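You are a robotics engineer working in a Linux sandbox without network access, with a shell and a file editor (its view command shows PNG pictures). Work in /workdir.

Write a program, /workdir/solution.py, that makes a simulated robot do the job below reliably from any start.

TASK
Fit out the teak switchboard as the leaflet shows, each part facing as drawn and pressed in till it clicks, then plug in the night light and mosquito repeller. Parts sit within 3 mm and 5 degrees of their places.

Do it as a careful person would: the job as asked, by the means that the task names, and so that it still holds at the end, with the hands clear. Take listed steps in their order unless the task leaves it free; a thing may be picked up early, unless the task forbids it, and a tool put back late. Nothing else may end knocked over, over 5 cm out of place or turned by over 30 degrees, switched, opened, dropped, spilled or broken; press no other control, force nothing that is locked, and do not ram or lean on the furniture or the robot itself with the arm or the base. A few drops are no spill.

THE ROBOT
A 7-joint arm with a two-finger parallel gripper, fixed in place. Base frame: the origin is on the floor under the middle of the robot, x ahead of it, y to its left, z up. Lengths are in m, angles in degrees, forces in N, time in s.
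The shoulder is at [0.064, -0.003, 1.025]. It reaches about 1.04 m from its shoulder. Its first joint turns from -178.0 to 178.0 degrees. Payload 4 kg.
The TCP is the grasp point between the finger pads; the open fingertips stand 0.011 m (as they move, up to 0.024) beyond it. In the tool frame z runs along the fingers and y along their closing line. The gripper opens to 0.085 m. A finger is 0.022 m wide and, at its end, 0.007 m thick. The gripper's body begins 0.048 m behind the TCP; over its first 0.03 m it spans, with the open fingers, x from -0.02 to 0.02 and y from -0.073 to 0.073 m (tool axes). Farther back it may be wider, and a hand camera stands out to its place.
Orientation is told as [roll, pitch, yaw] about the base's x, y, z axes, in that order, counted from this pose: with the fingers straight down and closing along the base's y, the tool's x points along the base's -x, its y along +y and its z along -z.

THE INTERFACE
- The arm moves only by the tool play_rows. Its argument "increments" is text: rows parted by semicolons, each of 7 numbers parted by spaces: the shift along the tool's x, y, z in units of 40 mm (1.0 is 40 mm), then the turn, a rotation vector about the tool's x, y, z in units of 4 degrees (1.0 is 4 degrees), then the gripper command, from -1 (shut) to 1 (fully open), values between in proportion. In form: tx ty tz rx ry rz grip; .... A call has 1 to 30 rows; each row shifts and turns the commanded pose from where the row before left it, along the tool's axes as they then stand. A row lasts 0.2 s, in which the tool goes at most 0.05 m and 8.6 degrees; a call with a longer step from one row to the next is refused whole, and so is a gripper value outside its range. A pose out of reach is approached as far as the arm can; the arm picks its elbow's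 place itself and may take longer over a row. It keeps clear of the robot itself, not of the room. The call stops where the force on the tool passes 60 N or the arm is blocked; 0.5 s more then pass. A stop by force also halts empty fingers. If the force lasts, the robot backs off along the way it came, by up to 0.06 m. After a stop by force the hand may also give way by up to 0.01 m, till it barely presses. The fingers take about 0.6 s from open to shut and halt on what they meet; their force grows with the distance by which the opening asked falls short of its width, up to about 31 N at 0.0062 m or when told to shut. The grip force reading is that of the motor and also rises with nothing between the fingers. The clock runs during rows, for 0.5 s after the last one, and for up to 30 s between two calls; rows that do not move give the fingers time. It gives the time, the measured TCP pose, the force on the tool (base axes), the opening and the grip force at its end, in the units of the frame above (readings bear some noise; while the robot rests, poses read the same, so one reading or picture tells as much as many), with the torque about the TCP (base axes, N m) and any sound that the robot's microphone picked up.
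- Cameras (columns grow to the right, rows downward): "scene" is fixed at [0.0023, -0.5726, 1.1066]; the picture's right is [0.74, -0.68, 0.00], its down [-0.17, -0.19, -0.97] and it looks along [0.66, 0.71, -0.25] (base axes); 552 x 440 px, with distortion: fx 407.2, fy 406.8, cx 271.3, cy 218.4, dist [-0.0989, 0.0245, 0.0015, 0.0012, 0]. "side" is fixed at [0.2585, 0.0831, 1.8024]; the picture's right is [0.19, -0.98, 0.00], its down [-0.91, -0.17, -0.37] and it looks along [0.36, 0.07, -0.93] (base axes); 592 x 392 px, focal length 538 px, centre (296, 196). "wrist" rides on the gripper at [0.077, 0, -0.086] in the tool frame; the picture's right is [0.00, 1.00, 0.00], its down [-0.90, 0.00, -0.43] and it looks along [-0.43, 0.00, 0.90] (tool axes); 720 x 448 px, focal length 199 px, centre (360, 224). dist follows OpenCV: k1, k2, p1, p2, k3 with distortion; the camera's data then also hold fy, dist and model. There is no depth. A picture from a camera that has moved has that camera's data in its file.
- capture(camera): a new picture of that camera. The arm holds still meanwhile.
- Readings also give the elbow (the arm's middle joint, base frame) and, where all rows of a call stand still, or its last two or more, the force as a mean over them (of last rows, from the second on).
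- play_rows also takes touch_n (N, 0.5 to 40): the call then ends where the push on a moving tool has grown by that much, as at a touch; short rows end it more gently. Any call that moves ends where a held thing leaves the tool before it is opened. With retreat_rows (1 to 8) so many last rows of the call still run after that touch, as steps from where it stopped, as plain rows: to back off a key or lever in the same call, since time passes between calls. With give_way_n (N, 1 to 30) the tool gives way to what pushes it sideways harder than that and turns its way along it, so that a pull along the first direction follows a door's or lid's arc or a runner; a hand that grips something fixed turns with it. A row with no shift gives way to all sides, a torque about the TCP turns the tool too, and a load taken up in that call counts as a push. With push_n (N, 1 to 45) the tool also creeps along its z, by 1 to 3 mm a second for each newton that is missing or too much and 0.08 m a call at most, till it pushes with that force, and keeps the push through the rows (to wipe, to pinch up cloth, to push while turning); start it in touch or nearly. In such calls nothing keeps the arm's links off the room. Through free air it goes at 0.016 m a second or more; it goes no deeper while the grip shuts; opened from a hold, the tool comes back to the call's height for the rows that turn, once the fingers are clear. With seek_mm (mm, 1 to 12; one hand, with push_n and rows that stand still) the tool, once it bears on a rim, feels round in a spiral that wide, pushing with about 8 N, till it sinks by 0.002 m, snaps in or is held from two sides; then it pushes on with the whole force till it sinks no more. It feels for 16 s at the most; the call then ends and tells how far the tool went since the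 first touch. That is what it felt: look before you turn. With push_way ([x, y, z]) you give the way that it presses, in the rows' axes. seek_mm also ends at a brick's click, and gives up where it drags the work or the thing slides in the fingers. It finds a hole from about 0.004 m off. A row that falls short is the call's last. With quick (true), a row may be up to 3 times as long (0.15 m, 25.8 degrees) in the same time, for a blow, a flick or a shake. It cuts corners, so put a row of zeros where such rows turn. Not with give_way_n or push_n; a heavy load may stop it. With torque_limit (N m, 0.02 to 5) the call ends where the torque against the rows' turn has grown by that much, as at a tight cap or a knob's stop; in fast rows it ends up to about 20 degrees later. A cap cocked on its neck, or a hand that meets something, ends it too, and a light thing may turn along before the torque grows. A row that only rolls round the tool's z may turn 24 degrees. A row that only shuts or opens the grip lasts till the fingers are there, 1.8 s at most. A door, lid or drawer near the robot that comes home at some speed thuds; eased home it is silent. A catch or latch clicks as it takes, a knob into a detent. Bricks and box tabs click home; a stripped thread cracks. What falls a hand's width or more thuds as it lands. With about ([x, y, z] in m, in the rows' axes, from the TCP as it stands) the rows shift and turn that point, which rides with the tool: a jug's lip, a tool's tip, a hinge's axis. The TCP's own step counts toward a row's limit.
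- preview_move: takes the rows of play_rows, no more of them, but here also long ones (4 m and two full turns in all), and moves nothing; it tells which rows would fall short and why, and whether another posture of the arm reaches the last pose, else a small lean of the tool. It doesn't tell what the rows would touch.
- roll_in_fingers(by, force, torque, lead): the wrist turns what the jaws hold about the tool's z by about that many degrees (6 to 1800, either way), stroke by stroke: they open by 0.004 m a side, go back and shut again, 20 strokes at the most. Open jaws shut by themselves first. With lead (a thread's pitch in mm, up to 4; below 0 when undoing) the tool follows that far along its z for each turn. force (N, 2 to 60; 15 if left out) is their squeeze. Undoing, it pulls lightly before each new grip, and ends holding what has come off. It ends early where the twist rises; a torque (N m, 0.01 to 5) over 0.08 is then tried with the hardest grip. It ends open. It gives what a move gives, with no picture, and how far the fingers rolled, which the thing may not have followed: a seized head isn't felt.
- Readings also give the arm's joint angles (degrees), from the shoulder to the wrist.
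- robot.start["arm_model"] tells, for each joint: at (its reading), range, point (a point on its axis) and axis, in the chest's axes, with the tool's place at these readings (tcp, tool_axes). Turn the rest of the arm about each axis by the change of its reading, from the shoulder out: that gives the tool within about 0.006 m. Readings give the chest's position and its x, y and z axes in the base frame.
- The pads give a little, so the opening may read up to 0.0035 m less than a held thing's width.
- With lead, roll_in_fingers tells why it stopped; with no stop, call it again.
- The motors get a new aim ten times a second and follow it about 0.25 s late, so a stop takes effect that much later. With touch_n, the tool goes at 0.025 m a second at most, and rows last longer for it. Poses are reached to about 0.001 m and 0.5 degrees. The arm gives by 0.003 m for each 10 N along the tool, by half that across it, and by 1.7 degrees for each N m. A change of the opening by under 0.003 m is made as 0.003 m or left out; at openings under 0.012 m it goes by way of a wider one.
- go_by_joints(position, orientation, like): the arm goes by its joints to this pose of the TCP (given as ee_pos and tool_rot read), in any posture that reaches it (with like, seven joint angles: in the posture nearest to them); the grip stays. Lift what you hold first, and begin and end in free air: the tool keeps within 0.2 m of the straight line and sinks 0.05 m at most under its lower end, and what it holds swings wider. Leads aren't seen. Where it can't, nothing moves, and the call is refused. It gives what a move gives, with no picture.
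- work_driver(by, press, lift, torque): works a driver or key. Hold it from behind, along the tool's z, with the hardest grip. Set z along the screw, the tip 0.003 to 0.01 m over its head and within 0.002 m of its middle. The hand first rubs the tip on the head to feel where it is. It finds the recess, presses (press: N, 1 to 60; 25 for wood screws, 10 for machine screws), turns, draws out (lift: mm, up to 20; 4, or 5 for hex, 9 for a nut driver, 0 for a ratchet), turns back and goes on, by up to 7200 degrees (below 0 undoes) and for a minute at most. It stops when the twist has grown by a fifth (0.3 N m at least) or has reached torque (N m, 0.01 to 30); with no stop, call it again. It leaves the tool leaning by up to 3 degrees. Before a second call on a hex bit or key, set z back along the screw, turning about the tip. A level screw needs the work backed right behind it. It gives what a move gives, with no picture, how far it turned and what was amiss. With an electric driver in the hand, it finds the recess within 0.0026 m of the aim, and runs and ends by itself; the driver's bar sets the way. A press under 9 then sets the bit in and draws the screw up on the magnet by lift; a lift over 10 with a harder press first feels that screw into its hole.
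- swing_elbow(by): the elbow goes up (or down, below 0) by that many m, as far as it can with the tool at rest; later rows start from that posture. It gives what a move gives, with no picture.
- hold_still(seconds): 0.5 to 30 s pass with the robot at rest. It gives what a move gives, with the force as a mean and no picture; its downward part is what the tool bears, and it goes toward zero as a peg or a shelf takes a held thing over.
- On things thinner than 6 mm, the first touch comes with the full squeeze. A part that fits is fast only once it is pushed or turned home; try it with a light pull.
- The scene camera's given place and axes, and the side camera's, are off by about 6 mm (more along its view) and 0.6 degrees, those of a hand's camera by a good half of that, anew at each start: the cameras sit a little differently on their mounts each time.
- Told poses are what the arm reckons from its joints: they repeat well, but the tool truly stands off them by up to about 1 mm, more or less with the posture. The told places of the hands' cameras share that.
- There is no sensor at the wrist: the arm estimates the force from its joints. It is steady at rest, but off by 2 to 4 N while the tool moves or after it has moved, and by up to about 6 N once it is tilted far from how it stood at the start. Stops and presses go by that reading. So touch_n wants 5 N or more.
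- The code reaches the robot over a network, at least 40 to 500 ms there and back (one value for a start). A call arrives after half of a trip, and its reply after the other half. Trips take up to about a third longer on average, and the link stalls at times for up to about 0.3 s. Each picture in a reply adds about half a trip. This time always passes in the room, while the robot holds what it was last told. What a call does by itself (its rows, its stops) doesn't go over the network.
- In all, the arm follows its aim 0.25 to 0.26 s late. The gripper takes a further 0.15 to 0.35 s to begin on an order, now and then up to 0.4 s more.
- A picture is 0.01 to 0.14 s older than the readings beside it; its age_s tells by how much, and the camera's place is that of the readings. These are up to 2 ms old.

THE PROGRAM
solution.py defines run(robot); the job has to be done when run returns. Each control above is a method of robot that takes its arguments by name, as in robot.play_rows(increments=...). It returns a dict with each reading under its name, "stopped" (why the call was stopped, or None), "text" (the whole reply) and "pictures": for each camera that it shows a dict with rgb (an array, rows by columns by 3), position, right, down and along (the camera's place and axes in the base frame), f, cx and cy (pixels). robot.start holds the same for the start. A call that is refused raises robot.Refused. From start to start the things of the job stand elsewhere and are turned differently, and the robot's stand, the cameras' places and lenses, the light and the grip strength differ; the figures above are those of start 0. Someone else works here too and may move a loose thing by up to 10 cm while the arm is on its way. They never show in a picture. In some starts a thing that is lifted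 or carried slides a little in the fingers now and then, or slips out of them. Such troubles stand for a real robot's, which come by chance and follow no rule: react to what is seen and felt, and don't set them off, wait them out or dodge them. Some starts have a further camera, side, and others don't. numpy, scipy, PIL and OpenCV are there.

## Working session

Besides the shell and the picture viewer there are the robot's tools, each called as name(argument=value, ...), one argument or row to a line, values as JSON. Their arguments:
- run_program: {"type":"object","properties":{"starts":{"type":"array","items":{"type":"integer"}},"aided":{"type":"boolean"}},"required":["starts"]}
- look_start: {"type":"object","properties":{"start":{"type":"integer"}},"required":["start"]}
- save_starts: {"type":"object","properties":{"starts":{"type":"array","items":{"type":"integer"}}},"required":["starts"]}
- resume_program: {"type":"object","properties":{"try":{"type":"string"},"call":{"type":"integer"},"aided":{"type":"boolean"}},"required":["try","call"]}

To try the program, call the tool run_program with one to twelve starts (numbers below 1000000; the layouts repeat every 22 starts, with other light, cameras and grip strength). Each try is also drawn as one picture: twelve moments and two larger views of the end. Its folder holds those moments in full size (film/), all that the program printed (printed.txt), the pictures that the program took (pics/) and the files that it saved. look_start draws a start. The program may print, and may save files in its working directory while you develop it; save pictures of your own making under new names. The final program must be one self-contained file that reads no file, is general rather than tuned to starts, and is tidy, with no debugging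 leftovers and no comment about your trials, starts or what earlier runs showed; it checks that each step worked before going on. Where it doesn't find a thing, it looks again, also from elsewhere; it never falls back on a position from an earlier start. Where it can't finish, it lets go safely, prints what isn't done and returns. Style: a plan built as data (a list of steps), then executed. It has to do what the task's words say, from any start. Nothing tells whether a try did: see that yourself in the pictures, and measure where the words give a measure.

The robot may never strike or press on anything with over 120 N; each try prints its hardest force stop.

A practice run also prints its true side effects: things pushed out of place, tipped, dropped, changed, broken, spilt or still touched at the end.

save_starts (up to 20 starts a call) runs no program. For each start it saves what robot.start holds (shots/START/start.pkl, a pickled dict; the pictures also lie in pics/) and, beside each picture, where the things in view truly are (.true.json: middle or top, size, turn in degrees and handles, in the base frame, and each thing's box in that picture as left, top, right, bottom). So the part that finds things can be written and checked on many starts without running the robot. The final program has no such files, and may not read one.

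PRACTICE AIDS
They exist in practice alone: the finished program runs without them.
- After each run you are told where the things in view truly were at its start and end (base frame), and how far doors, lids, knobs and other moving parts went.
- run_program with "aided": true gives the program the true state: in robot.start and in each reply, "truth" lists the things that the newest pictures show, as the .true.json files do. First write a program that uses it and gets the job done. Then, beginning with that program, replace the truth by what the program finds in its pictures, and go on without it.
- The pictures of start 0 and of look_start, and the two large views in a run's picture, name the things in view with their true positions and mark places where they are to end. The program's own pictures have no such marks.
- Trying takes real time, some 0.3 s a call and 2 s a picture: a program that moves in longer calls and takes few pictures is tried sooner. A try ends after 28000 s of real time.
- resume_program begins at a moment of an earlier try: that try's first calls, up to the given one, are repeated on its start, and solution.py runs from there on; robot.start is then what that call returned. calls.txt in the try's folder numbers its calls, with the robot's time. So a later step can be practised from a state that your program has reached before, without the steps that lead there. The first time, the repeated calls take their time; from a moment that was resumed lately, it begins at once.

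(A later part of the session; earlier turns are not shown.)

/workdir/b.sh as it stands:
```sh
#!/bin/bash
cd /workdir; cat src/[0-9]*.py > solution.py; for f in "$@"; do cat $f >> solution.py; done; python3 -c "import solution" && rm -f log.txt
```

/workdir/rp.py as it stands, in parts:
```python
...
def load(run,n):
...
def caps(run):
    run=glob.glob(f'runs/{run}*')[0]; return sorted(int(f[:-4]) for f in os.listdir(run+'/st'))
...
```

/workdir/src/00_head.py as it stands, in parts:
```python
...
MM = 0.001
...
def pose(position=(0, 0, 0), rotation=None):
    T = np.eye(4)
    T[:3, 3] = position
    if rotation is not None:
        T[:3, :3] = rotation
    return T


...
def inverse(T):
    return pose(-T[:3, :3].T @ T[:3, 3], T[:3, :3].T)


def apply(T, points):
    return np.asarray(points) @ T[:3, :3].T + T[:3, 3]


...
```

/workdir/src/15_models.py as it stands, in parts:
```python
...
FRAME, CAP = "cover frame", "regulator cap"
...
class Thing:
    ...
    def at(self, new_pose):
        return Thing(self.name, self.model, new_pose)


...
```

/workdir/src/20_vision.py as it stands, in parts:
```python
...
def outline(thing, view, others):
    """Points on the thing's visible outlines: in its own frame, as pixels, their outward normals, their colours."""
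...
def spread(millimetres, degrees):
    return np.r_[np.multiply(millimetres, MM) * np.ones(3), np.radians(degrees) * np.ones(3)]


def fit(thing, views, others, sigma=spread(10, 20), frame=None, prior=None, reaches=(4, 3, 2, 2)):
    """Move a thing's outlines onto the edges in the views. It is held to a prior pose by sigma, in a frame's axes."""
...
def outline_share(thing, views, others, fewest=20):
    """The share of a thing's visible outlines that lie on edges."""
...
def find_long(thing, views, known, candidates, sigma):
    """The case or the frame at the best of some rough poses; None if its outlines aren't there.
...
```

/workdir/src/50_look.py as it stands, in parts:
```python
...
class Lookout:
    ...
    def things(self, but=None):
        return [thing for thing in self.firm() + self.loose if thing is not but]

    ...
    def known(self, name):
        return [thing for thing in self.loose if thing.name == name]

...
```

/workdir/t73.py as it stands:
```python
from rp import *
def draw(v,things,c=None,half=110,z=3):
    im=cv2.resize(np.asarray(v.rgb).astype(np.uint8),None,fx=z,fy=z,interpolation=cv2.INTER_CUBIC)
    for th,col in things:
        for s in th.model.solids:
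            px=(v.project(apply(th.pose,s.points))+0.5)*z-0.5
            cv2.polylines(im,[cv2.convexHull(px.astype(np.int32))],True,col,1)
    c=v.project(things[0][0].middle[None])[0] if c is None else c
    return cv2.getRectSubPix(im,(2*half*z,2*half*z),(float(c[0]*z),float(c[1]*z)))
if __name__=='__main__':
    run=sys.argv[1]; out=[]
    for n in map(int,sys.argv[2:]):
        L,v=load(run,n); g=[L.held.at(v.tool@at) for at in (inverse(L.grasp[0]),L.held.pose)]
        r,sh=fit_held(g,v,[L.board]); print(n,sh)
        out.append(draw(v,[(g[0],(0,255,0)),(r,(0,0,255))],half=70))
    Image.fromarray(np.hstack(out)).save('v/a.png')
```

```bash
cd /workdir && n=$(grep -n "FITTED three-pin" runs/034_start230/log.txt | cut -d: -f1); m=$(grep -n "FITTED cover" runs/034_start230/log.txt | cut -d: -f1); sed -n "${n},${m}p" runs/034_start230/log.txt | cut -c1-190
```

```text
 527  1314 FITTED three-pin socket  real 1727 cpu 312 pics 129
 534  1325 inspect cover frame [ -16. -130.  -30.] moved [16.2  0.6]  True
 534  1325 plan 1.8 w 59 c 0.9 y [ 0. -1.  0.] 0 > 0 final [0. 0. 0.] ptilt 0
 540  1343 picked 58.3 refit [ 0.1 -0.4 -0.4 -0.5 -0.  -0.1] short [-0.2  0.   0.9]
 545  1355     held d [-0.2 -0.   0.1] [ 0.  -0.8  0.1] true d [] sh 0.57 
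 545  1355     board True [-0.6  0.1 -0. ]
 548  1361     held d [-0.   0.1  0.9] [-0.3  0.3 -0.1] true d [] sh 0.56 
 548  1361     board True [-0.6 -0.  -0.1]
 550  1364     held d [ 0.7 -0.   0.6] [ 0.1 -0.3  0.1] true d [] sh 0.53 
 550  1364     board True [-0.6 -0.  -0.1]
 552  1368     held d [-0.1 -0.1  0.8] [0.2 0.1 0.2] true d [] sh 0.51 
 552  1368     board True [-0.7 -0.1 -0.1]
 555  1377       off [0. 0. 0.] 0.0
 556  1380       off [-0.2 -0.1 10. ] 0.6
 557  1382       off [-0.4  0.1 10.5] 0.4
 558  1384       off [-0.3  0.4 10.3] 0.3
 560  1385     held d [0.  0.  2.9] [-0.   3.5  0.1] true d [] sh 0.6 
 560  1385     board True [-0.2  0.  -0.1]
 562  1388     held d [0.1 0.  2.7] [0.  2.7 0.1] true d [] sh 0.52 
 562  1388     board True [-0.3  0.  -0. ]
 562  1388       off [0. 0. 0.] 0.0
 563  1392       off [ 0.6  0.7 14.8] 0.3
 564  1394       off [-0.4  0.5 10.8] 0.3
 565  1396       off [ 0.2  0.7 11.6] 0.3
 567  1398     held d [0.2 0.1 4.4] [-0.1  5.1 -0. ] true d [] sh 0.58 
 567  1398     board True [-0.8  0.1 -0.1]
 571  1406     held d [-0.6  0.1  4.9] [-0.   5.3  0. ] true d [] sh 0.51 
 571  1406     board True [-0.5  0.1 -0.1]
 575  1415     held d [-0.7  0.   4.9] [-0.1  5.6 -0.1] true d [] sh 0.52 
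 575  1415     board True [-0.5  0.1 -0.1]
 575  1415       off [-1.7 -0.   0. ] 0.0
 576  1420       off [-1.3  0.7 10.7] 0.7
 577  1422       off [-1.   0.5 11.3] 0.4
 578  1423       off [-1.2  0.5 10.8] 0.4
 580  1425     held d [-0.6 -0.3  8.1] [-0.1  6.1 -0.6] true d [] sh 0.53 
 580  1425     board True [-0.5  0.1 -0.1]
 584  1433     held d [0.5 0.  6.5] [ 0.3  6.6 -0.4] true d [] sh 0.54 
 584  1433     board True [-0.5  0.  -0. ]
 588  1442     held d [0.3 0.  6.6] [ 0.1  7.3 -0.1] true d [] sh 0.45 
 588  1442     board True [-0.3  0.  -0. ]
 592  1451     held d [ 0.4 -0.3  8. ] [-0.   6.  -0.6] true d [] sh 0.49 
 592  1451     board True [-0.4  0.  -0. ]
 593  1455       off [ 1.7 -0.   0. ] 0.0
 594  1458       off [1.7 0.4 7.9] 0.5
 595  1460       off [1.7 0.3 8.2] 0.2
 596  1462       off [1.9 0.3 8.1] 0.2
 598  1463     held d [0.5 0.1 7.7] [ 0.1  5.7 -0.1] true d [] sh 0.4 
 598  1463     board True [-0.3  0.1 -0. ]
 602  1472     held d [0.3 0.2 7.4] [0.3 5.  0.2] true d [] sh 0.36 
 602  1472     board True [-0.4 -0.1 -0. ]
 605  1478     held d [0.7 0.3 7.4] [-0.2  4.8  0.3] true d [] sh 0.41 
 605  1478     board True [-0.4 -0.1 -0. ]
 608  1484     held d [0.5 0.2 6.2] [ 0.4  6.8 -0. ] true d [] sh 0.42 
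 608  1484     board True [-0.4 -0.  -0. ]
 609  1488       off [ 0.  -1.5  0. ] 0.0
 610  1491       off [ 0.5 -1.1 14.5] 0.4
 611  1493       off [ 0.4 -1.3 14.4] 0.4
 612  1494       off [ 0.7 -1.4 14.4] 0.4
 614  1496     held d [-0.6  0.2  5.2] [-0.1  6.  -0.1] true d [] sh 0.5 
 614  1496     board True [-0.5  0.1 -0.1]
 618  1504     held d [0.3 0.1 4.9] [ 0.   6.1 -0.1] true d [] sh 0.55 
 618  1504     board True [-0.4  0.1 -0.1]
 622  1513     held d [0.3 0.1 4.9] [ 0.  6. -0.] true d [] sh 0.55 
 622  1513     board True [-0.4  0.1 -0.1]
 624  1517     held d [0.3 0.1 4.8] [-0.  6. -0.] true d [] sh 0.53 
 624  1517     board True [-0.5  0.1 -0.1]
 627  1526       off [-0.   1.5  1. ] 0.0
 628  1529       off [ 0.3  1.6 16. ] 0.6
 630  1530     held d [0.3 0.1 4.7] [-0.  6. -0.] true d [] sh 0.55 
 630  1530     board True [-0.4  0.2 -0.1]
 634  1540     held d [-0.9  0.1 15.6] [ 0.2  2.9 -0. ] true d [] sh 0.4 
 634  1540     board True [-0.5  0.1 -0. ]
 638  1549     held d [ 0.5 -0.   6.6] [-0.1  3.2  0.1] true d [] sh 0.38 
 638  1549     board True [-0.5  0.  -0. ]
 642  1558     held d [-0.8  0.2  9.5] [ 0.1  7.4 -0.1] true d [] sh 0.4 
 642  1558     board True [-0.5  0.1 -0.1]
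 645  1566       off [-3.4 -0.   0. ] 0.0
 646  1570       off [-3.3  0.5  9.1] 0.2
 647  1571       off [-3.5  0.2  9.3] 0.3
 648  1573       off [-3.4  0.3  8.9] 0.3
 650  1574     held d [-0.7  0.1 16.3] [0.  2.6 0. ] true d [] sh 0.4 
 650  1574     board True [-0.3  0.1 -0. ]
 654  1584     held d [ 0.4  0.1 10. ] [0.  4.7 0. ] true d [] sh 0.39 
 654  1584     board True [-0.3  0.1 -0. ]
 658  1592     held d [0.  0.2 9.1] [-0.1  7.   0.1] true d [] sh 0.49 
 658  1592     board True [-0.3  0.1 -0. ]
 662  1600     held d [ 0.3 -0.2 11. ] [ 0.3  6.5 -0.4] true d [] sh 0.41 
 662  1600     board True [-0.4  0.1 -0. ]
 665  1610       off [3.4 0.  0. ] 0.0
 666  1614       off [2.4 0.3 7.5] 0.6
 667  1615       off [2.6 0.2 7. ] 0.3
 668  1617       off [2.5 0.3 6.9] 0.1
 671  1623 let go [ 3.   0.6  6.3 -0.  -0.2 -0. ] False
 678  1637 touch 9.8
 682  1645 touch 1.7
 686  1654 touch 13.5
 691  1665 touch 9.1
 697  1679 touch 3.6
 701  1689 touch 13.5
 701  1689 TROUBLE the cover frame is not home
 708  1700 inspect cover frame [-12.   0.  14.] moved [15.7  2.9]  True
 708  1700       off [-11.8   0.2   8.2] 3.1
 708  1700 plan 1.8 w 59 c 0.9 y [ 0. -1.  0.] 3 > 0 final [-0.  0.  0.] ptilt 0
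 714  1717 picked 58.7 refit [-0.1  0.3 -0.5  1.4  0.2  0. ] short [0.1 0.  1. ]
 717  1720     held d [ 0.3 -0.   0.5] [0.4 0.5 0.3] true d [] sh 0.63 
 717  1720     board True [-0.3  0.3 -0. ]
 721  1728     held d [ 0.2 -0.1  0.6] [-0.   0.6  0.3] true d [] sh 0.66 
 721  1728     board True [-0.3  0.3  0. ]
 721  1728       off [0. 0. 0.] 0.0
 722  1733       off [-0.1  0.4  0.1] 0.3
 723  1735   heard snap
 725  1739 let go [ 0.1 -0.1 -1.1  0.2  0.2  0.1] True
 725  1739       off [ 0.1 -0.1 -1.1] 0.3
 726  1739     board True [-0.6  0.4  0.1]
 726  1739 FITTED cover frame  real 2249 cpu 348 pics 167
```

```bash
cd /workdir && cat rp.py; sed -n '/^def spread/,/^def identify/p' src/20_vision.py | head -230
```

```text
"replay helper: state + view at a capture call"
from lib import *
from PIL import Image
_tables={}
def load(run,n):
    run=glob.glob(f'runs/{run}*')[0] if not os.path.isdir(f'runs/{run}') else f'runs/{run}'
    d,error,mat,place,kin,grip,opening=pickle.load(open(f'{run}/st/{n:04d}.pkl','rb'))
    L=Fitter.__new__(Fitter); L.__dict__.update(d); L.steps={s.part:s for s in PLAN}; cam=copy(CAM0); cam.error,cam.place,cam.doubt=error,place,1.2
    key=tuple(mat)
    if key not in _tables: _tables[key]=colour_table(mat)
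    cam.table=_tables[key]; L.camera=cam
    mk=lambda t:t and Thing(t[0],MODELS[t[0]],t[1])
    L.loose=[mk(t) for t in d['loose']]; L.held=mk(d['held'])
    if d['board']:
        sol=list(CASE.solids)
        for st in PLAN[:len(PLAN)-len(d['wanted'])]: sol+=[s.moved(np.array([SLOT_X[st.slot-1] if st.slot else 0,0,st.fitting.level])*MM) for s in MODELS[st.part].solids]
        L.board=Thing('board',Model(sol),d['board'][1])
    L.arm=Arm.__new__(Arm); L.arm.kinematics=Kinematics.__new__(Kinematics); L.arm.kinematics.__dict__.update(kin); L.arm.opening=opening
    f=sorted(glob.glob(f'{run}/pics/*_wrist.png'),key=lambda f:int(os.path.basename(f).split('_')[0]))[caps(run[5:]).index(n)-len(caps(run[5:]))]; p=json.load(open(f[:-3]+'json')); p['rgb']=np.array(Image.open(f).convert('RGB'))
    v=View(cam,p,d.get('tool',told_pose(p)@inverse(place)),opening); L.arm.tool=v.tool
    return L,v
def caps(run):
    run=glob.glob(f'runs/{run}*')[0]; return sorted(int(f[:-4]) for f in os.listdir(run+'/st'))
def survey_of(run):
    c=caps(run); n=[int(l[:4]) for l in open(glob.glob(f'runs/{run}*')[0]+'/log.txt') if 'bearings' in l][0]
    L,_=load(run,c[c.index(n)+1]); T={}; S=[]
    for m in c[1:c.index(n)+1]:
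        l,v=load(run,m); v.correct(L.camera); S.append(v)
        for t in l.truth:
            if t['name'] in NAME: T[t['name'],tuple(np.round(t['centre'],2))]=t
    return L,S,list(T.values())
def spread(millimetres, degrees):
    return np.r_[np.multiply(millimetres, MM) * np.ones(3), np.radians(degrees) * np.ones(3)]


def fit(thing, views, others, sigma=spread(10, 20), frame=None, prior=None, reaches=(4, 3, 2, 2)):
    """Move a thing's outlines onto the edges in the views. It is held to a prior pose by sigma, in a frame's axes."""
    at = thing.pose
    prior = at if prior is None else prior
    axes = np.eye(3) if frame is None else frame[:3, :3].T @ prior[:3, :3]
    hold = np.kron(np.eye(2), axes) / sigma[:, None]
    for reach in reaches:
        found = [find_edges(thing.at(at), view, others, reach) for view in views]
        for _ in range(4):
            A, b = hold.T @ hold, -hold.T @ hold @ to_twist(inverse(prior) @ at)
            for view, edges in zip(views, found):
                errors, J, _ = edge_errors(view, at, edges)
                weighted = J.T * edge_weights(errors, reach)
                A, b = A + weighted @ J, b - weighted @ errors
            at = at @ from_twist(np.linalg.solve(A, b))
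    return thing.at(at)


def outline_share(thing, views, others, fewest=20):
    """The share of a thing's visible outlines that lie on edges."""
    close = total = 0
    for view in views:
        total += len(outline(thing, view, others)[0])
        close += np.sum(abs(edge_errors(view, thing.pose, find_edges(thing, view, others, 2))[0]) < 1.0)
    return close / max(total, fewest)


def calibrate(case, views, height=None):
    """Fit the level case and the camera's error on its mount together; the case's height may be known by touch.
    Returns both and the share of the case's outlines that then lie on edges."""
    at, mount, free = case.pose, np.eye(4), [0, 1, 2, 5]
    hold = np.diag(np.r_[0, 0, 0 if height is None else (0.05 * MM) ** -2, 0, spread(4, 0.5) ** -2])
    views = [copy(view) for view in views]
    for reach in (22, 16, 12, 8, 5, 3, 2, 2) if height is None else (8, 5, 3, 2, 2):
        found = [find_edges(case.at(at), view, [], reach) for view in views]
        for _ in range(5):
            A, b = hold.copy(), -hold @ np.r_[0, 0, at[2, 3] - (height or 0), 0, to_twist(mount)]
            for view, edges in zip(views, found):
                errors, own, camera = edge_errors(view, at, edges)
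                J = np.c_[own[:, free], camera]
                weighted = J.T * edge_weights(errors, reach) * 4 * min(1, len(errors) / 400)
                A, b = A + weighted @ J, b - weighted @ errors
            step = np.linalg.solve(A + 1e-3 * np.eye(10), b)
            at, mount = at @ from_twist(np.r_[step[:3], 0, 0, step[3]]), mount @ from_twist(step[4:])
            for view in views:
                view.pose = view.told @ mount
    return case.at(at), mount, outline_share(case.at(at), views, [])


# ---------------------------------------------------------------- finding things

Sighting = namedtuple("Sighting", "thing evidence match details")
ANY_TURN = np.array([Rotation.align_vectors([d], [Z])[0].as_matrix() @ turn(Z, a)
                     for d in sphere_points(110) for a in range(0, 360, 20)])


def best_views(views, point, count):
    """The views that show a point best: near, from above, not behind the hand."""
    def merit(view):
        pixel = view.project(point)
        if not view.inside(pixel, 15) or view.trace([], pixel[None])[0][0] == HAND:
            return 0
        to = view.eye - point
        return to[2] / (to @ to)
    return [view for worth, view in sorted(((merit(v), v) for v in views), key=lambda p: -p[0])[:count] if worth > 0]


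def judge(thing, windows):
    evidence, area, details = sum(window.exact(thing) for window in windows)
    return Sighting(thing, (evidence + 2 * details) / len(windows), evidence / max(area, 2e-4), details / len(windows))


def climb(windows, at, shift, angle, rounds=9):
    """Improve a pose by trying many small changes of it, less and less bold. Returns the pose and its evidence."""
    rng, middle = np.random.default_rng(1), windows[0].model.middle
    maps = [window.blurred(1.2 * MM) for window in windows]
    rotation, centre = at[:3, :3], apply(at, middle)
    for k in range(rounds):
        twists = rng.normal(size=(140, 6)) * spread(shift / MM, angle) * 0.76 ** k
        twists[0] = 0
        rotations = Rotation.from_rotvec(twists[:, 3:]).as_matrix() @ rotation
        origins = centre + twists[:, :3] - rotations @ middle
        scores = sum(w.rough(m, rotations, origins, 160)[:, 0] for w, m in zip(windows, maps))
        best = twists[np.argsort(-scores)[:7]].mean(0)
        rotation, centre = Rotation.from_rotvec(best[3:]).as_matrix() @ rotation, centre + best[:3]
    return pose(centre - rotation @ middle, rotation), scores.max() / len(windows)


def face(thing, views, others, windows):
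    """Fit a thing in each of the turns that look alike. Returns the best, and its lead in evidence over the next."""
    fitted = fit(thing, views, others)
    turned = [fit(fitted.at(fitted.pose @ T), views, others, reaches=(3, 2)) for T in thing.model.alike[1:]]
    ranked = sorted((judge(t, windows) for t in [fitted, *turned]), key=lambda s: -s.evidence)
    return ranked[0], ranked[0].evidence - ranked[1].evidence if turned else np.inf


class Hunch:
    """The guess that a spot of a part's main colour is that part; cheaply scored in every turn, pursued if good."""

    def __init__(self, name, point, views, others):
        self.name, self.point, self.others, self.views = name, point, others, best_views(views, point, 4)
        self.model, self.score = MODELS[name], 0
        if self.views:
            self.windows = [Window(view, self.model, point, others, 0.025) for view in self.views]
            shifts = np.array(list(itertools.product((-6, 0, 6), (-6, 0, 6), (-12, -4, 4)))) * MM
            origins = point - ANY_TURN @ self.model.solids[0].middle
            resting = self.windows[0].floor - (ANY_TURN[:, 2] @ self.model.points.T).min(1)
            origins[:, 2] = np.maximum(origins[:, 2], resting + 4 * MM)
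            scores = np.mean([w.rough(w.blurred(2.5 * MM), ANY_TURN, origins, 32, shifts) for w in self.windows[:3]], 0)
            self.scores, self.origins, self.score = scores.max(1), origins + shifts[scores.argmax(1)], scores.max()

    def pursue(self, most=8):
        scores, starts = self.scores.copy(), []
        while not starts or len(starts) < most and scores.max() > 0.7 * self.score:
            k = scores.argmax()
            starts.append(climb(self.windows, pose(self.origins[k], ANY_TURN[k]), 4 * MM, 12))
            for T in self.model.same + self.model.alike:
                scores[np.einsum("nij,ij->n", ANY_TURN, ANY_TURN[k] @ T[:3, :3]) > 1 + 2 * np.cos(0.7)] = -np.inf
        starts.sort(key=lambda start: -start[1])
        fitted = [judge(fit(Thing(self.name, self.model, at), self.views, self.others), self.windows)
                  for at, score in starts[:3] if score >= starts[0][1] - 0.15 * abs(starts[0][1])]
        return face(max(fitted, key=lambda s: s.evidence).thing, self.views, self.others, self.windows)[0]


def spots(counts, views, known, bench):
    """For each colour so many points over the table where the views agree on it and nothing known explains it."""
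    x, y = np.meshgrid(np.arange(-0.54, 0.68, 4 * MM), np.arange(-0.28, 0.25, 4 * MM))
    grid = apply(bench, np.stack([np.stack([x, y, np.full_like(x, z * MM)], -1) for z in (-40, -28, -14, 4, 24)]))
    totals, weights = {colour: np.zeros(grid.shape[:3]) for colour in counts}, np.full(grid.shape[:3], 0.2)
    for view in views:
        expected, nearness = view.render(known, stride=3)[:2]
        pixels, down = view.project(grid), unit(view.eye - grid)[..., 2]
        u, v = np.moveaxis(np.clip(pixels / 3 + 0.5, 0, view.size // 3 - 1).astype(int), -1, 0)
        weight = down.clip(0) ** 3 * view.inside(pixels)
        weight *= (expected[v, u] != HAND) & (nearness[v, u] * (view.depth(grid) - 0.02) < 1)
        weights += weight
        for colour, total in totals.items():
            total += weight * view.evidence(COLOURS.index(colour), expected, view.code[::3, ::3])[v, u]
    found = {colour: [] for colour in counts}
    for colour, total in totals.items():
        layers = np.array([cv2.GaussianBlur(layer, (0, 0), 1.3) for layer in np.maximum(total / weights, -1)])
        strength = layers.max(0)
        while len(found[colour]) < counts[colour] and strength.max() > 0.2:
            row, column = np.unravel_index(strength.argmax(), strength.shape)
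            found[colour].append(grid[layers[:, row, column].argmax(), row, column])
            strength[np.hypot(x - x[row, column], y - y[row, column]) < 0.03] = -np.inf
    return found


def overlap(a, b):
    """Whether two things would stand in each other."""
    def pierces(first, second):
        middles = apply(inverse(second.pose) @ first.pose, [s.middle for s in first.model.solids if not s.mark])
        return any(np.all(abs(middles - s.middle) < s.half + MM, axis=1).any() for s in second.model.solids)
    return pierces(a, b) or pierces(b, a)


def convincing(sighting, share):
    """A part is taken as seen if both its colours and a share of its outlines are there."""
    return sighting.match > 0.8 and sighting.match * share > 0.9


def traceable(match, share):
    """Whether sharp outlines make up for a thing's colours, which mirrored light can spoil."""
    return match > -1.5 and share > 0.72


def still_there(thing, views, others):
    """Whether the views leave room for the belief that a thing is where it was."""
    views = best_views(views, thing.middle, 2)
    windows = [Window(view, thing.model, thing.middle, others, 0) for view in views]
    evidence, area, _ = sum((window.exact(thing) for window in windows), np.zeros(3))
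    if area < 2.5e-4 or evidence > 0.25 * area:
        return True
    return traceable(evidence / area, outline_share(fit(thing, views, others, spread(2, 4), reaches=(3, 2)), views, others))


def allot(sightings, names):
    """Share out the names among the places at which things were seen, so that the evidence is greatest in all."""
    places = []
    for sighting in sorted(sightings, key=lambda s: -s.evidence):
        best, readings = next((place for place in places if overlap(sighting.thing, place[0].thing)), (sighting, {}))
        if not readings:
            places.append((best, readings))
        if sighting.evidence > 0.8 * best.evidence:
            readings.setdefault(sighting.thing.name, sighting)
    worth = [[readings[name].evidence if name in readings else 0 for name in names] for _, readings in places]
    pairs = zip(*linear_sum_assignment(np.reshape(worth, (-1, len(names))), maximize=True))
    return [places[i][1][names[k]].thing for i, k in pairs if worth[i][k] > 0]


def find_parts(names, views, known, bench):
    """Look for small parts of these names (one for each mention) among the known things; returns those found."""
    wanted, found = list(names), []
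    while wanted:
        colours, others = [MODELS[name].solids[0].colour for name in wanted], known + found
        pale = [colour for colour in colours if colour in ("white", "silver", "yellow")]
        places = spots({c: 3 + len(pale) * (c in pale) for c in colours}, views, others, bench)
        hunches = (Hunch(name, point, views, others) for name in sorted(set(wanted))
                   for point in places[MODELS[name].solids[0].colour])
        hunches, sightings = sorted((h for h in hunches if h.score > 3e-4), key=lambda h: -h.score), []
        for hunch in hunches:
            rivals = [h.score for h in hunches if np.linalg.norm(h.point - hunch.point) < 0.02]
            peers = sorted((s.evidence for s in sightings if s.thing.name == hunch.name), reverse=True)
            ample = len(peers) > wanted.count(hunch.name) and peers[wanted.count(hunch.name)] > 1.5 * hunch.score
            if hunch.score > 0.7 * max(rivals) and not ample:
                sighting = hunch.pursue()
                share = outline_share(sighting.thing, hunch.views, others)
                if convincing(sighting, share):
                    sightings.append(sighting._replace(evidence=sighting.evidence * share))
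        new = allot(sightings, wanted)
        if not new:
            break
        found += new
        wanted = list((Counter(wanted) - Counter(thing.name for thing in new)).elements())
    return found


def tints(rgb):
    """Lightness, redness and blueness, on scales that a change of light only shifts."""
    red, green, blue = np.moveaxis(np.log(np.asarray(rgb, np.float32) + 30), -1, 0)
    return np.stack([green, 4 * (red - green), 2 * (blue - green)], axis=-1)


def from_above(views, points):
    """The colours at points of a level plane, blended from the views."""
```

```bash
cd /workdir && grep -h "inspect cover" runs/03[34]*/log.txt runs/02[89]*/log.txt runs/030*/log.txt | cut -c1-100; cat t79.py
```

```text
 514  1359 inspect cover frame [  -1. -130.  -32.] moved [1.3 0.6]  True
 460  1068 inspect cover frame [   0. -130.  -31.] moved [0.6 0.4]  True
 507  1418 inspect cover frame [  -0. -129.  -33.] moved [2.5 1.1]  True
 525  1278 inspect cover frame [  -1. -130.  -31.] moved [1.1 0.6]  True
 509  1212 inspect cover frame [  -0. -130.  -31.] moved [1.  0.1]  True
 447  1187 inspect cover frame [   0. -130.  -31.] moved [1.2 0.8]  True
 500  1232 inspect cover frame [   0. -130.  -31.] moved [1.3 0.5]  True
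 552  1344 inspect cover frame [  -0. -130.  -31.] moved [0.9 0.7]  True
 479  1236 inspect cover frame [  -0. -129.  -31.] moved [1.  0.5]  True
 534  1325 inspect cover frame [ -16. -130.  -30.] moved [16.2  0.6]  True
 708  1700 inspect cover frame [-12.   0.  14.] moved [15.7  2.9]  True
 507  1149 inspect cover frame [   0. -129.  -31.] moved [1.8 0.4]  True
 455  1178 inspect cover frame [  -0. -130.  -32.] moved [1.6 0.7]  True
 418   984 inspect cover frame [  -0. -130.  -30.] moved [0.3 0.7]  True
 433  1073 inspect cover frame [   0. -130.  -32.] moved [1.7 0.6]  True
 467  1128 inspect cover frame [   1. -130.  -32.] moved [2.6 0.6]  True
 514  1263 inspect cover frame [  -0. -130.  -31.] moved [1.2 0.2]  True
 538  1360 inspect cover frame [  -0. -130.  -30.] moved [0.7 0.3]  True
 442   991 inspect cover frame [  -1. -130.  -31.] moved [1.4 0.5]  True
 496  1405 inspect cover frame [  -0. -130.  -31.] moved [1.1 0.5]  True
 567  1403 inspect cover frame [   0. -129.  -31.] moved [1.1 0.2]  True
 483  1354 inspect cover frame [   0. -130.  -31.] moved [0.8 0.4]  True
 464  1118 inspect cover frame [  -1. -130.  -31.] moved [1.1 0.6]  True
 563  1292 inspect cover frame [   0. -130.  -31.] moved [0.7 0.1]  True
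 446  1026 inspect cover frame [   0. -130.  -30.] moved [0.6 0.2]  True
 465  1051 inspect cover frame [   2. -130.  -29.] moved [1.7 1.2]  True
 445  1065 inspect cover frame [  -0. -130.  -31.] moved [1.  0.5]  True
 435  1136 inspect cover frame [   0. -129.  -32.] moved [2.1 0.7]  True
 426  1045 inspect cover frame [  -0. -129.  -31.] moved [1.  0.4]  True
 454  1050 inspect cover frame [  -0. -130.  -31.] moved [1.2 0.3]  True
 473  1173 inspect cover frame [  -1. -130.  -31.] moved [1.3 0.4]  True
 582  1394 inspect cover frame [  -1. -130.  -30.] moved [0.5 0.5]  True
 463  1192 inspect cover frame [   1. -130.  -30.] moved [0.9 0.3]  True
 462  1138 inspect cover frame [  -1. -130.  -31.] moved [1.6 0.4]  True
 499  1188 inspect cover frame [  -0. -130.  -32.] moved [1.2 0.3]  True
 696  1973 inspect cover frame [  -0. -130.  -30.] moved [0.5 0.2]  True
 476  1233 inspect cover frame [   0. -130.  -32.] moved [1.3 0.8]  True
 564  1423 inspect cover frame [  -0. -130.  -31.] moved [0.8 0.5]  True
 487  1320 inspect cover frame [  -0. -130.  -31.] moved [0.7 0.5]  True
 543  1340 inspect cover frame [  -0. -130.  -32.] moved [1.6 0.6]  True
from t73 import *
run=sys.argv[1]; out=[]
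for n in map(int,sys.argv[2:]):
    n=max(c for c in caps(run) if c<=n); L,v=load(run,n)
    out.append(draw(v,[(t,(0,0,255) if i else (0,255,0)) for i,t in enumerate(L.loose) if np.linalg.norm(t.middle-L.loose[0].middle)<0.12],half=110,z=2))
Image.fromarray(np.hstack(out)).save('v/a.png')
```

```bash
cd /workdir && sed -n '/^def from_above/,$p' src/20_vision.py; sed -n '/^# -.* fitting outlines/,/^def spread/p' src/20_vision.py; cat t73.py | head -30
```

```text
def from_above(views, points):
    """The colours at points of a level plane, blended from the views."""
    total, weights = 0, 0
    for view in views:
        free = (view.render([], stride=4)[0] != HAND).astype(np.float32)
        pixels, down = view.project(points).astype(np.float32), unit(view.eye - points)[..., 2]
        weight = cv2.remap(free, pixels / 4, None, cv2.INTER_NEAREST) * down.clip(0) ** 8
        total = total + cv2.remap(cv2.blur(view.rgb, (2, 2)), pixels, None, cv2.INTER_LINEAR) * weight[..., None]
        weights = weights + weight[..., None]
    return (total + 1e-5 * MAT_COLOUR) / (weights + 1e-5)


def sweep(model, views, heights, cell, headings=(0, 180)):
    """For each height of its top, the level pose at which a long thing seen from above is most like the pictures."""
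    half = np.ceil((model.high[:2] + 0.02) / cell).astype(int)
    x, y = np.meshgrid(*[np.arange(-3 * n - 1, 3 * n + 2) * cell / 3 for n in half])
    index = cast(model.solids, 10 * Z, np.c_[x.ravel(), y.ravel(), np.full(x.size, -10.0)])[0].reshape(x.shape)
    shades = np.array([np.median(SHADES[solid.colour], axis=0) for solid in model.solids] + [MAT_COLOUR])
    plan = cv2.resize(tints(shades)[index], tuple(2 * half + 1), interpolation=cv2.INTER_AREA)
    n, centre, found = int(0.55 / cell), np.mean([view.eye[:2] for view in views], axis=0), []
    x, y = np.meshgrid(*[np.arange(-n, n + 1) * cell] * 2)
    grain = np.random.default_rng(0).normal(0, 0.05, (*x.shape, 3)).astype(np.float32)
    for height in heights:
        picture, best = tints(from_above(views, np.stack([x + centre[0], y + centre[1], 0 * x + height], -1))), []
        for heading in np.arange(*headings, np.degrees(1.4 * cell / model.radius)):
            turned = cv2.warpAffine(picture, cv2.getRotationMatrix2D((n, n), heading, 1), x.shape,
                                    borderValue=tints(MAT_COLOUR).tolist())
            _, score, _, corner = cv2.minMaxLoc(cv2.matchTemplate(turned + grain, plan, cv2.TM_CCOEFF_NORMED))
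            best.append((score, heading, *(corner + half - n) * cell))
        _, heading, along, across = max(best)
        found.append(pose([*centre, height], turn(Z, heading)) @ pose([along, across, -model.solids[0].points[:, 2].max()]))
    return found


def find_long(thing, views, known, candidates, sigma):
    """The case or the frame at the best of some rough poses; None if its outlines aren't there.
    Slid along its length, above all by a slot's pitch, such a thing still fits fairly well, so that is tried too."""
    def best_of(poses):
        tries = [fit(thing.at(at), views, known, sigma, reaches=(8, 6, 4, 3, 2, 2)) for at in poses]
        return max(((found, outline_share(found, views, known, 200)) for found in tries), key=lambda pair: pair[1])

    first = best_of(candidates)[0].pose
    found, share = best_of(first @ pose(X * along * MM) for along in (0, -7, 7, -16, 16, -26, 26, -38, 38, -52, 52))
    return found if share >= 0.7 else None


def right_end_up(cap, views):
    """The round cap with its bore at the end that shows one, and spun so that its y axis is level."""
    rings = np.array([[r * np.cos(a), r * np.sin(a), 0] for r in (1, 3, 4.5, 7, 8.5, 10) for a in np.arange(12) / 1.9])
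    vote = 0
    for view, (end, sign) in itertools.product(views, ((cap.model.low[2], -1), (cap.model.high[2], 1))):
        points = apply(cap.pose, rings * MM + end * Z)
        facing, pixels = sign * unit(view.eye - points[0]) @ cap.pose[:3, 2], view.project(points)
        if facing > 0.4 and view.inside(pixels).all():
            light = np.log(cv2.remap(view.rgb, pixels[None].astype(np.float32), None, cv2.INTER_LINEAR)[0].sum(1) + 30)
            vote += sign * facing * (light[:36].std() - light[36:].std() - 0.06)
    axis = cap.pose[:3, 2] * (-1 if vote > 0 else 1)
    level = unit(np.cross(axis, Z if abs(axis[2]) < 0.9 else cap.middle * [1, 1, 0]))
    rotation = np.c_[np.cross(level, axis), level, axis]
    return cap.at(pose(cap.middle - rotation @ cap.model.middle, rotation))


def identify(part, views, others):
    """A part as it lies near where it was seen before (or None), and its lead in evidence over other facings."""
    hunch = Hunch(part.name, apply(part.pose, part.model.solids[0].middle), views, others)
    if not hunch.views:
        return None, 0
    sightings = [face(thing, hunch.views, others, hunch.windows) for thing in (part, hunch.pursue(16).thing)]
    for seen, lead in sorted(sightings, key=lambda pair: -pair[0].evidence):
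        share = outline_share(seen.thing, hunch.views, others)
        if convincing(seen, share) and share > 0.5 or traceable(seen.match, share):
            return right_end_up(seen.thing, views) if part.name == CAP else seen.thing, lead
    return None, 0


# These show too little in the hand to be fitted freely; they are carried upright, so they can only slide down.
ONLY_SINKING = {FRAME: spread((0.25, 0.25, 3), (0.5, 4, 0.5)), CAP: spread((0.1, 0.1, 3), 0.2)}


def fit_held(guesses, view, behind):
    """A part between the fingers, where it can have slid along the pads and turned about their closing line.
    One picture tells its distance poorly, so it is taken to sit as it was gripped unless its outlines say otherwise.
    Returns the best fit from near the guesses or, if that is poor, from farther off, and its merit."""
    view, tip, taken = copy(view), view.tool @ pose(Z * 0.012), guesses[0]
    view.hand = []

    def fitted(part, handicap, sigma=spread((2, 0.3, 2), (0.8, 4, 0.8)), frame=view.tool):
        part = fit(part, [view], behind, sigma, frame, reaches=(5, 4, 3, 2, 2))
        return part, outline_share(part, [view], behind) - handicap

    if taken.name in ONLY_SINKING:
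        found = [fitted(taken.at(taken.pose @ pose(-Z * by * MM)), by / 200, ONLY_SINKING[taken.name], None) for by in (0, 5, 10)]
        return max(found, key=lambda pair: pair[1])
    found = [fitted(part, 0.03 * k) for k, part in enumerate(guesses)]
    sight = unit(taken.middle - view.eye)
    along_sight = pose(rotation=np.c_[np.cross(view.tool[:3, 1], sight), view.tool[:3, 1], sight])
    unmoved = fitted(taken, -0.1, spread((0.5, 0.3, 0.08), (0.8, 0.4, 0.8)), along_sight)
    if np.linalg.norm(unmoved[0].middle - taken.middle) < 2 * MM:
        found.append(unmoved)
    for handicap, slides in ((0.05, itertools.product((0, -5, 5), (0, 5, -5), (0, -12, 12, -26, 26))),
                             (0.1, itertools.product(range(-18, 19, 6), range(-12, 19, 6), (0, -16, 16)))):
        if max(merit for _, merit in found) < 0.75:
            for x, z, angle in slides:
                slid = tip @ pose(np.array([x, 0, z]) * MM, turn(Y, angle)) @ inverse(tip) @ taken.pose
                found.append(fitted(taken.at(slid), handicap + abs(angle) / 300))
    return max(found, key=lambda pair: pair[1])
# ---------------------------------------------------------------- fitting outlines

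def outline(thing, view, others):
    """Points on the thing's visible outlines: in its own frame, as pixels, their outward normals, their colours."""
    parts = []
    for number, solid in enumerate(thing.model.solids):
        world = apply(thing.pose, solid.points)
        depth, pixels = view.depth(world), view.project(world)
        if depth.min() < 0.005:
            continue
        a = cv2.convexHull(pixels.astype(np.float32), returnPoints=False)[:, 0]
        b = np.roll(a, -1)
        side = pixels[b] - pixels[a]
        length = np.linalg.norm(side, axis=1) + 1e-9
        ends = np.cumsum(length)
        step = max(2.0, ends[-1] / 400)
        along = np.arange(step / 2, ends[-1], step)
        k = np.searchsorted(ends, along)
        share = 1 - (ends[k] - along) / length[k]
        true_share = share * depth[a[k]] / (share * depth[a[k]] + (1 - share) * depth[b[k]])
        local = solid.points[a[k]] + true_share[:, None] * (solid.points[b[k]] - solid.points[a[k]])
        parts.append(np.c_[local, pixels[a[k]] + share[:, None] * side[k], side[k, ::-1] * [1, -1] / length[k, None],
                           np.full(len(k), number)])
    rows = np.vstack(parts) if parts else np.zeros((0, 8))
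    rows = rows[view.inside(rows[:, 3:5], 8)]
    pixels, normals = rows[:, 3:5], rows[:, 5:7]
    colour, nearness, owner, piece = (layer.reshape(2, -1) for layer in view.trace(
        [thing, *others], np.vstack([pixels - 1.2 * normals, pixels + 1.5 * normals])))
    good = (owner[0] == 0) & (piece[0] == rows[:, 7]) & (LOOKS[colour[0]] != LOOKS[colour[1]]) & (colour[1] != HAND)
    return rows[good, :3], pixels[good], normals[good], colour[0, good]


def find_edges(thing, view, others, reach):
    """Look across each outline for the true edge: the points (own frame), the edge's pixels and the normals."""
    points, pixels, normals, colours = outline(thing, view, others)
    if not len(points):
        return points, pixels, normals
    offsets = np.arange(-reach - 2, reach + 2.01, 0.5)
    line = (pixels[:, None] + offsets[:, None] * normals[:, None]).astype(np.float32)
    beside = (0.7 * normals[:, None, ::-1] * [1, -1]).astype(np.float32)
    profile = sum(cv2.remap(view.rgb, line + k * beside, None, cv2.INTER_CUBIC) for k in (-1, 0, 1)) / 3
    nearest = np.clip(np.rint(line).astype(int), 0, view.size - 1)
    likely = view.table[colours[:, None], view.code[nearest[..., 1], nearest[..., 0]]]
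    step = np.linalg.norm(profile[:, 5:-1] - profile[:, 1:-5], axis=2)
    middle, offsets = step[:, 1:-1], offsets[4:-4]
    peak = (middle >= step[:, :-2]) & (middle >= step[:, 2:]) & (middle > 12)
    fitting = np.clip(likely[:, :-8] - likely[:, 8:], -1.5, 2.5)
    merit = np.where(peak, 0.5 * np.log(middle + 1) + 0.5 * fitting - 0.7 * (offsets / reach) ** 2, -np.inf)
    rows, k = np.flatnonzero(peak.any(1)), merit.argmax(1)[peak.any(1)]
    before, best, after = step[rows, k], step[rows, k + 1], step[rows, k + 2]
    found = offsets[k] + 0.25 * (before - after) / np.minimum(before - 2 * best + after, -1e-6)
    return points[rows], pixels[rows] + found[:, None] * normals[rows], normals[rows]


def edge_errors(view, at, edges):
    """Pixels between outline and edges, and how they grow with a twist of the thing and of the camera."""
    points, pixels, normals = edges
    relative = inverse(view.pose) @ at
    seen = apply(relative, points)
    flat = seen[:, :2] / seen[:, 2:]
    errors = ((flat * view.focal + view.centre - pixels) * normals).sum(1)
    slope = np.c_[normals, -(normals * flat).sum(1)] * view.focal / seen[:, 2:]
    own = slope @ relative[:3, :3]
    return errors, np.c_[own, np.cross(points, own)], -np.c_[slope, np.cross(seen, slope)]


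def edge_weights(errors, reach):
    """Stray edges count little, and since neighbours err alike a picture counts as some forty edge points."""
    return 1 / (1 + (errors / (0.25 * reach)) ** 2) / (0.15 * reach) ** 2 * min(1.0, 40 / max(len(errors), 1))


def spread(millimetres, degrees):
from rp import *
def draw(v,things,c=None,half=110,z=3):
    im=cv2.resize(np.asarray(v.rgb).astype(np.uint8),None,fx=z,fy=z,interpolation=cv2.INTER_CUBIC)
    for th,col in things:
        for s in th.model.solids:
            px=(v.project(apply(th.pose,s.points))+0.5)*z-0.5
            cv2.polylines(im,[cv2.convexHull(px.astype(np.int32))],True,col,1)
    c=v.project(things[0][0].middle[None])[0] if c is None else c
    return cv2.getRectSubPix(im,(2*half*z,2*half*z),(float(c[0]*z),float(c[1]*z)))
if __name__=='__main__':
    run=sys.argv[1]; out=[]
    for n in map(int,sys.argv[2:]):
        L,v=load(run,n); g=[L.held.at(v.tool@at) for at in (inverse(L.grasp[0]),L.held.pose)]
        r,sh=fit_held(g,v,[L.board]); print(n,sh)
        out.append(draw(v,[(g[0],(0,255,0)),(r,(0,0,255))],half=70))
    Image.fromarray(np.hstack(out)).save('v/a.png')
```

```bash
cd /workdir && export OMP_NUM_THREADS=1 OPENBLAS_NUM_THREADS=1 && ./b.sh && cat > t80.py <<'E'
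"frame inspect replay: share for each slide"
from t73 import *
def views_of(run,n):
    c=caps(run); k=c.index(n); L,v1=load(run,c[k-1]); L,v2=load(run,n); return L,[v1,v2]
if __name__=='__main__':
    run,n=sys.argv[1],int(sys.argv[2]); L,V=views_of(run,n); part=L.known(FRAME)[0]; others=L.things(part); sig=spread(6,(0.5,3,4))
    out=[]
    for along in (0,-7,7,-16,16,-26,26):
        f=fit(part.at(part.pose@pose(X*along*MM)),V,others,sig,reaches=(8,6,4,3,2,2))
        print(along,(apply(inverse(L.bench),f.middle)*1e3).round(1),round(outline_share(f,V,others,200),3),[len(outline(f,v,others)[0]) for v in V])
        out.append(f)
    r=find_long(part,V,others,[part.pose],sig)
    Image.fromarray(np.hstack([draw(v,[(out[0],(0,255,0)),(r,(0,0,255))],c=np.array([360,224]),half=220,z=2) for v in V])).save('v/a.png')
E
python3 t80.py 034_start230 534
```

```text
0 [  -1.4 -130.1  -31.5] 0.767 [504, 93]
-7 [   5.2 -130.4  -29.8] 0.675 [535, 101]
7 [  -1.4 -130.1  -31.5] 0.771 [504, 93]
-16 [  15.7 -129.9  -32.1] 0.746 [576, 102]
16 [ -16.2 -130.3  -30.4] 0.792 [448, 90]
-26 [  25.7 -130.6  -26.3] 0.554 [611, 127]
26 [ -28.4 -130.   -32.2] 0.634 [396, 82]
```

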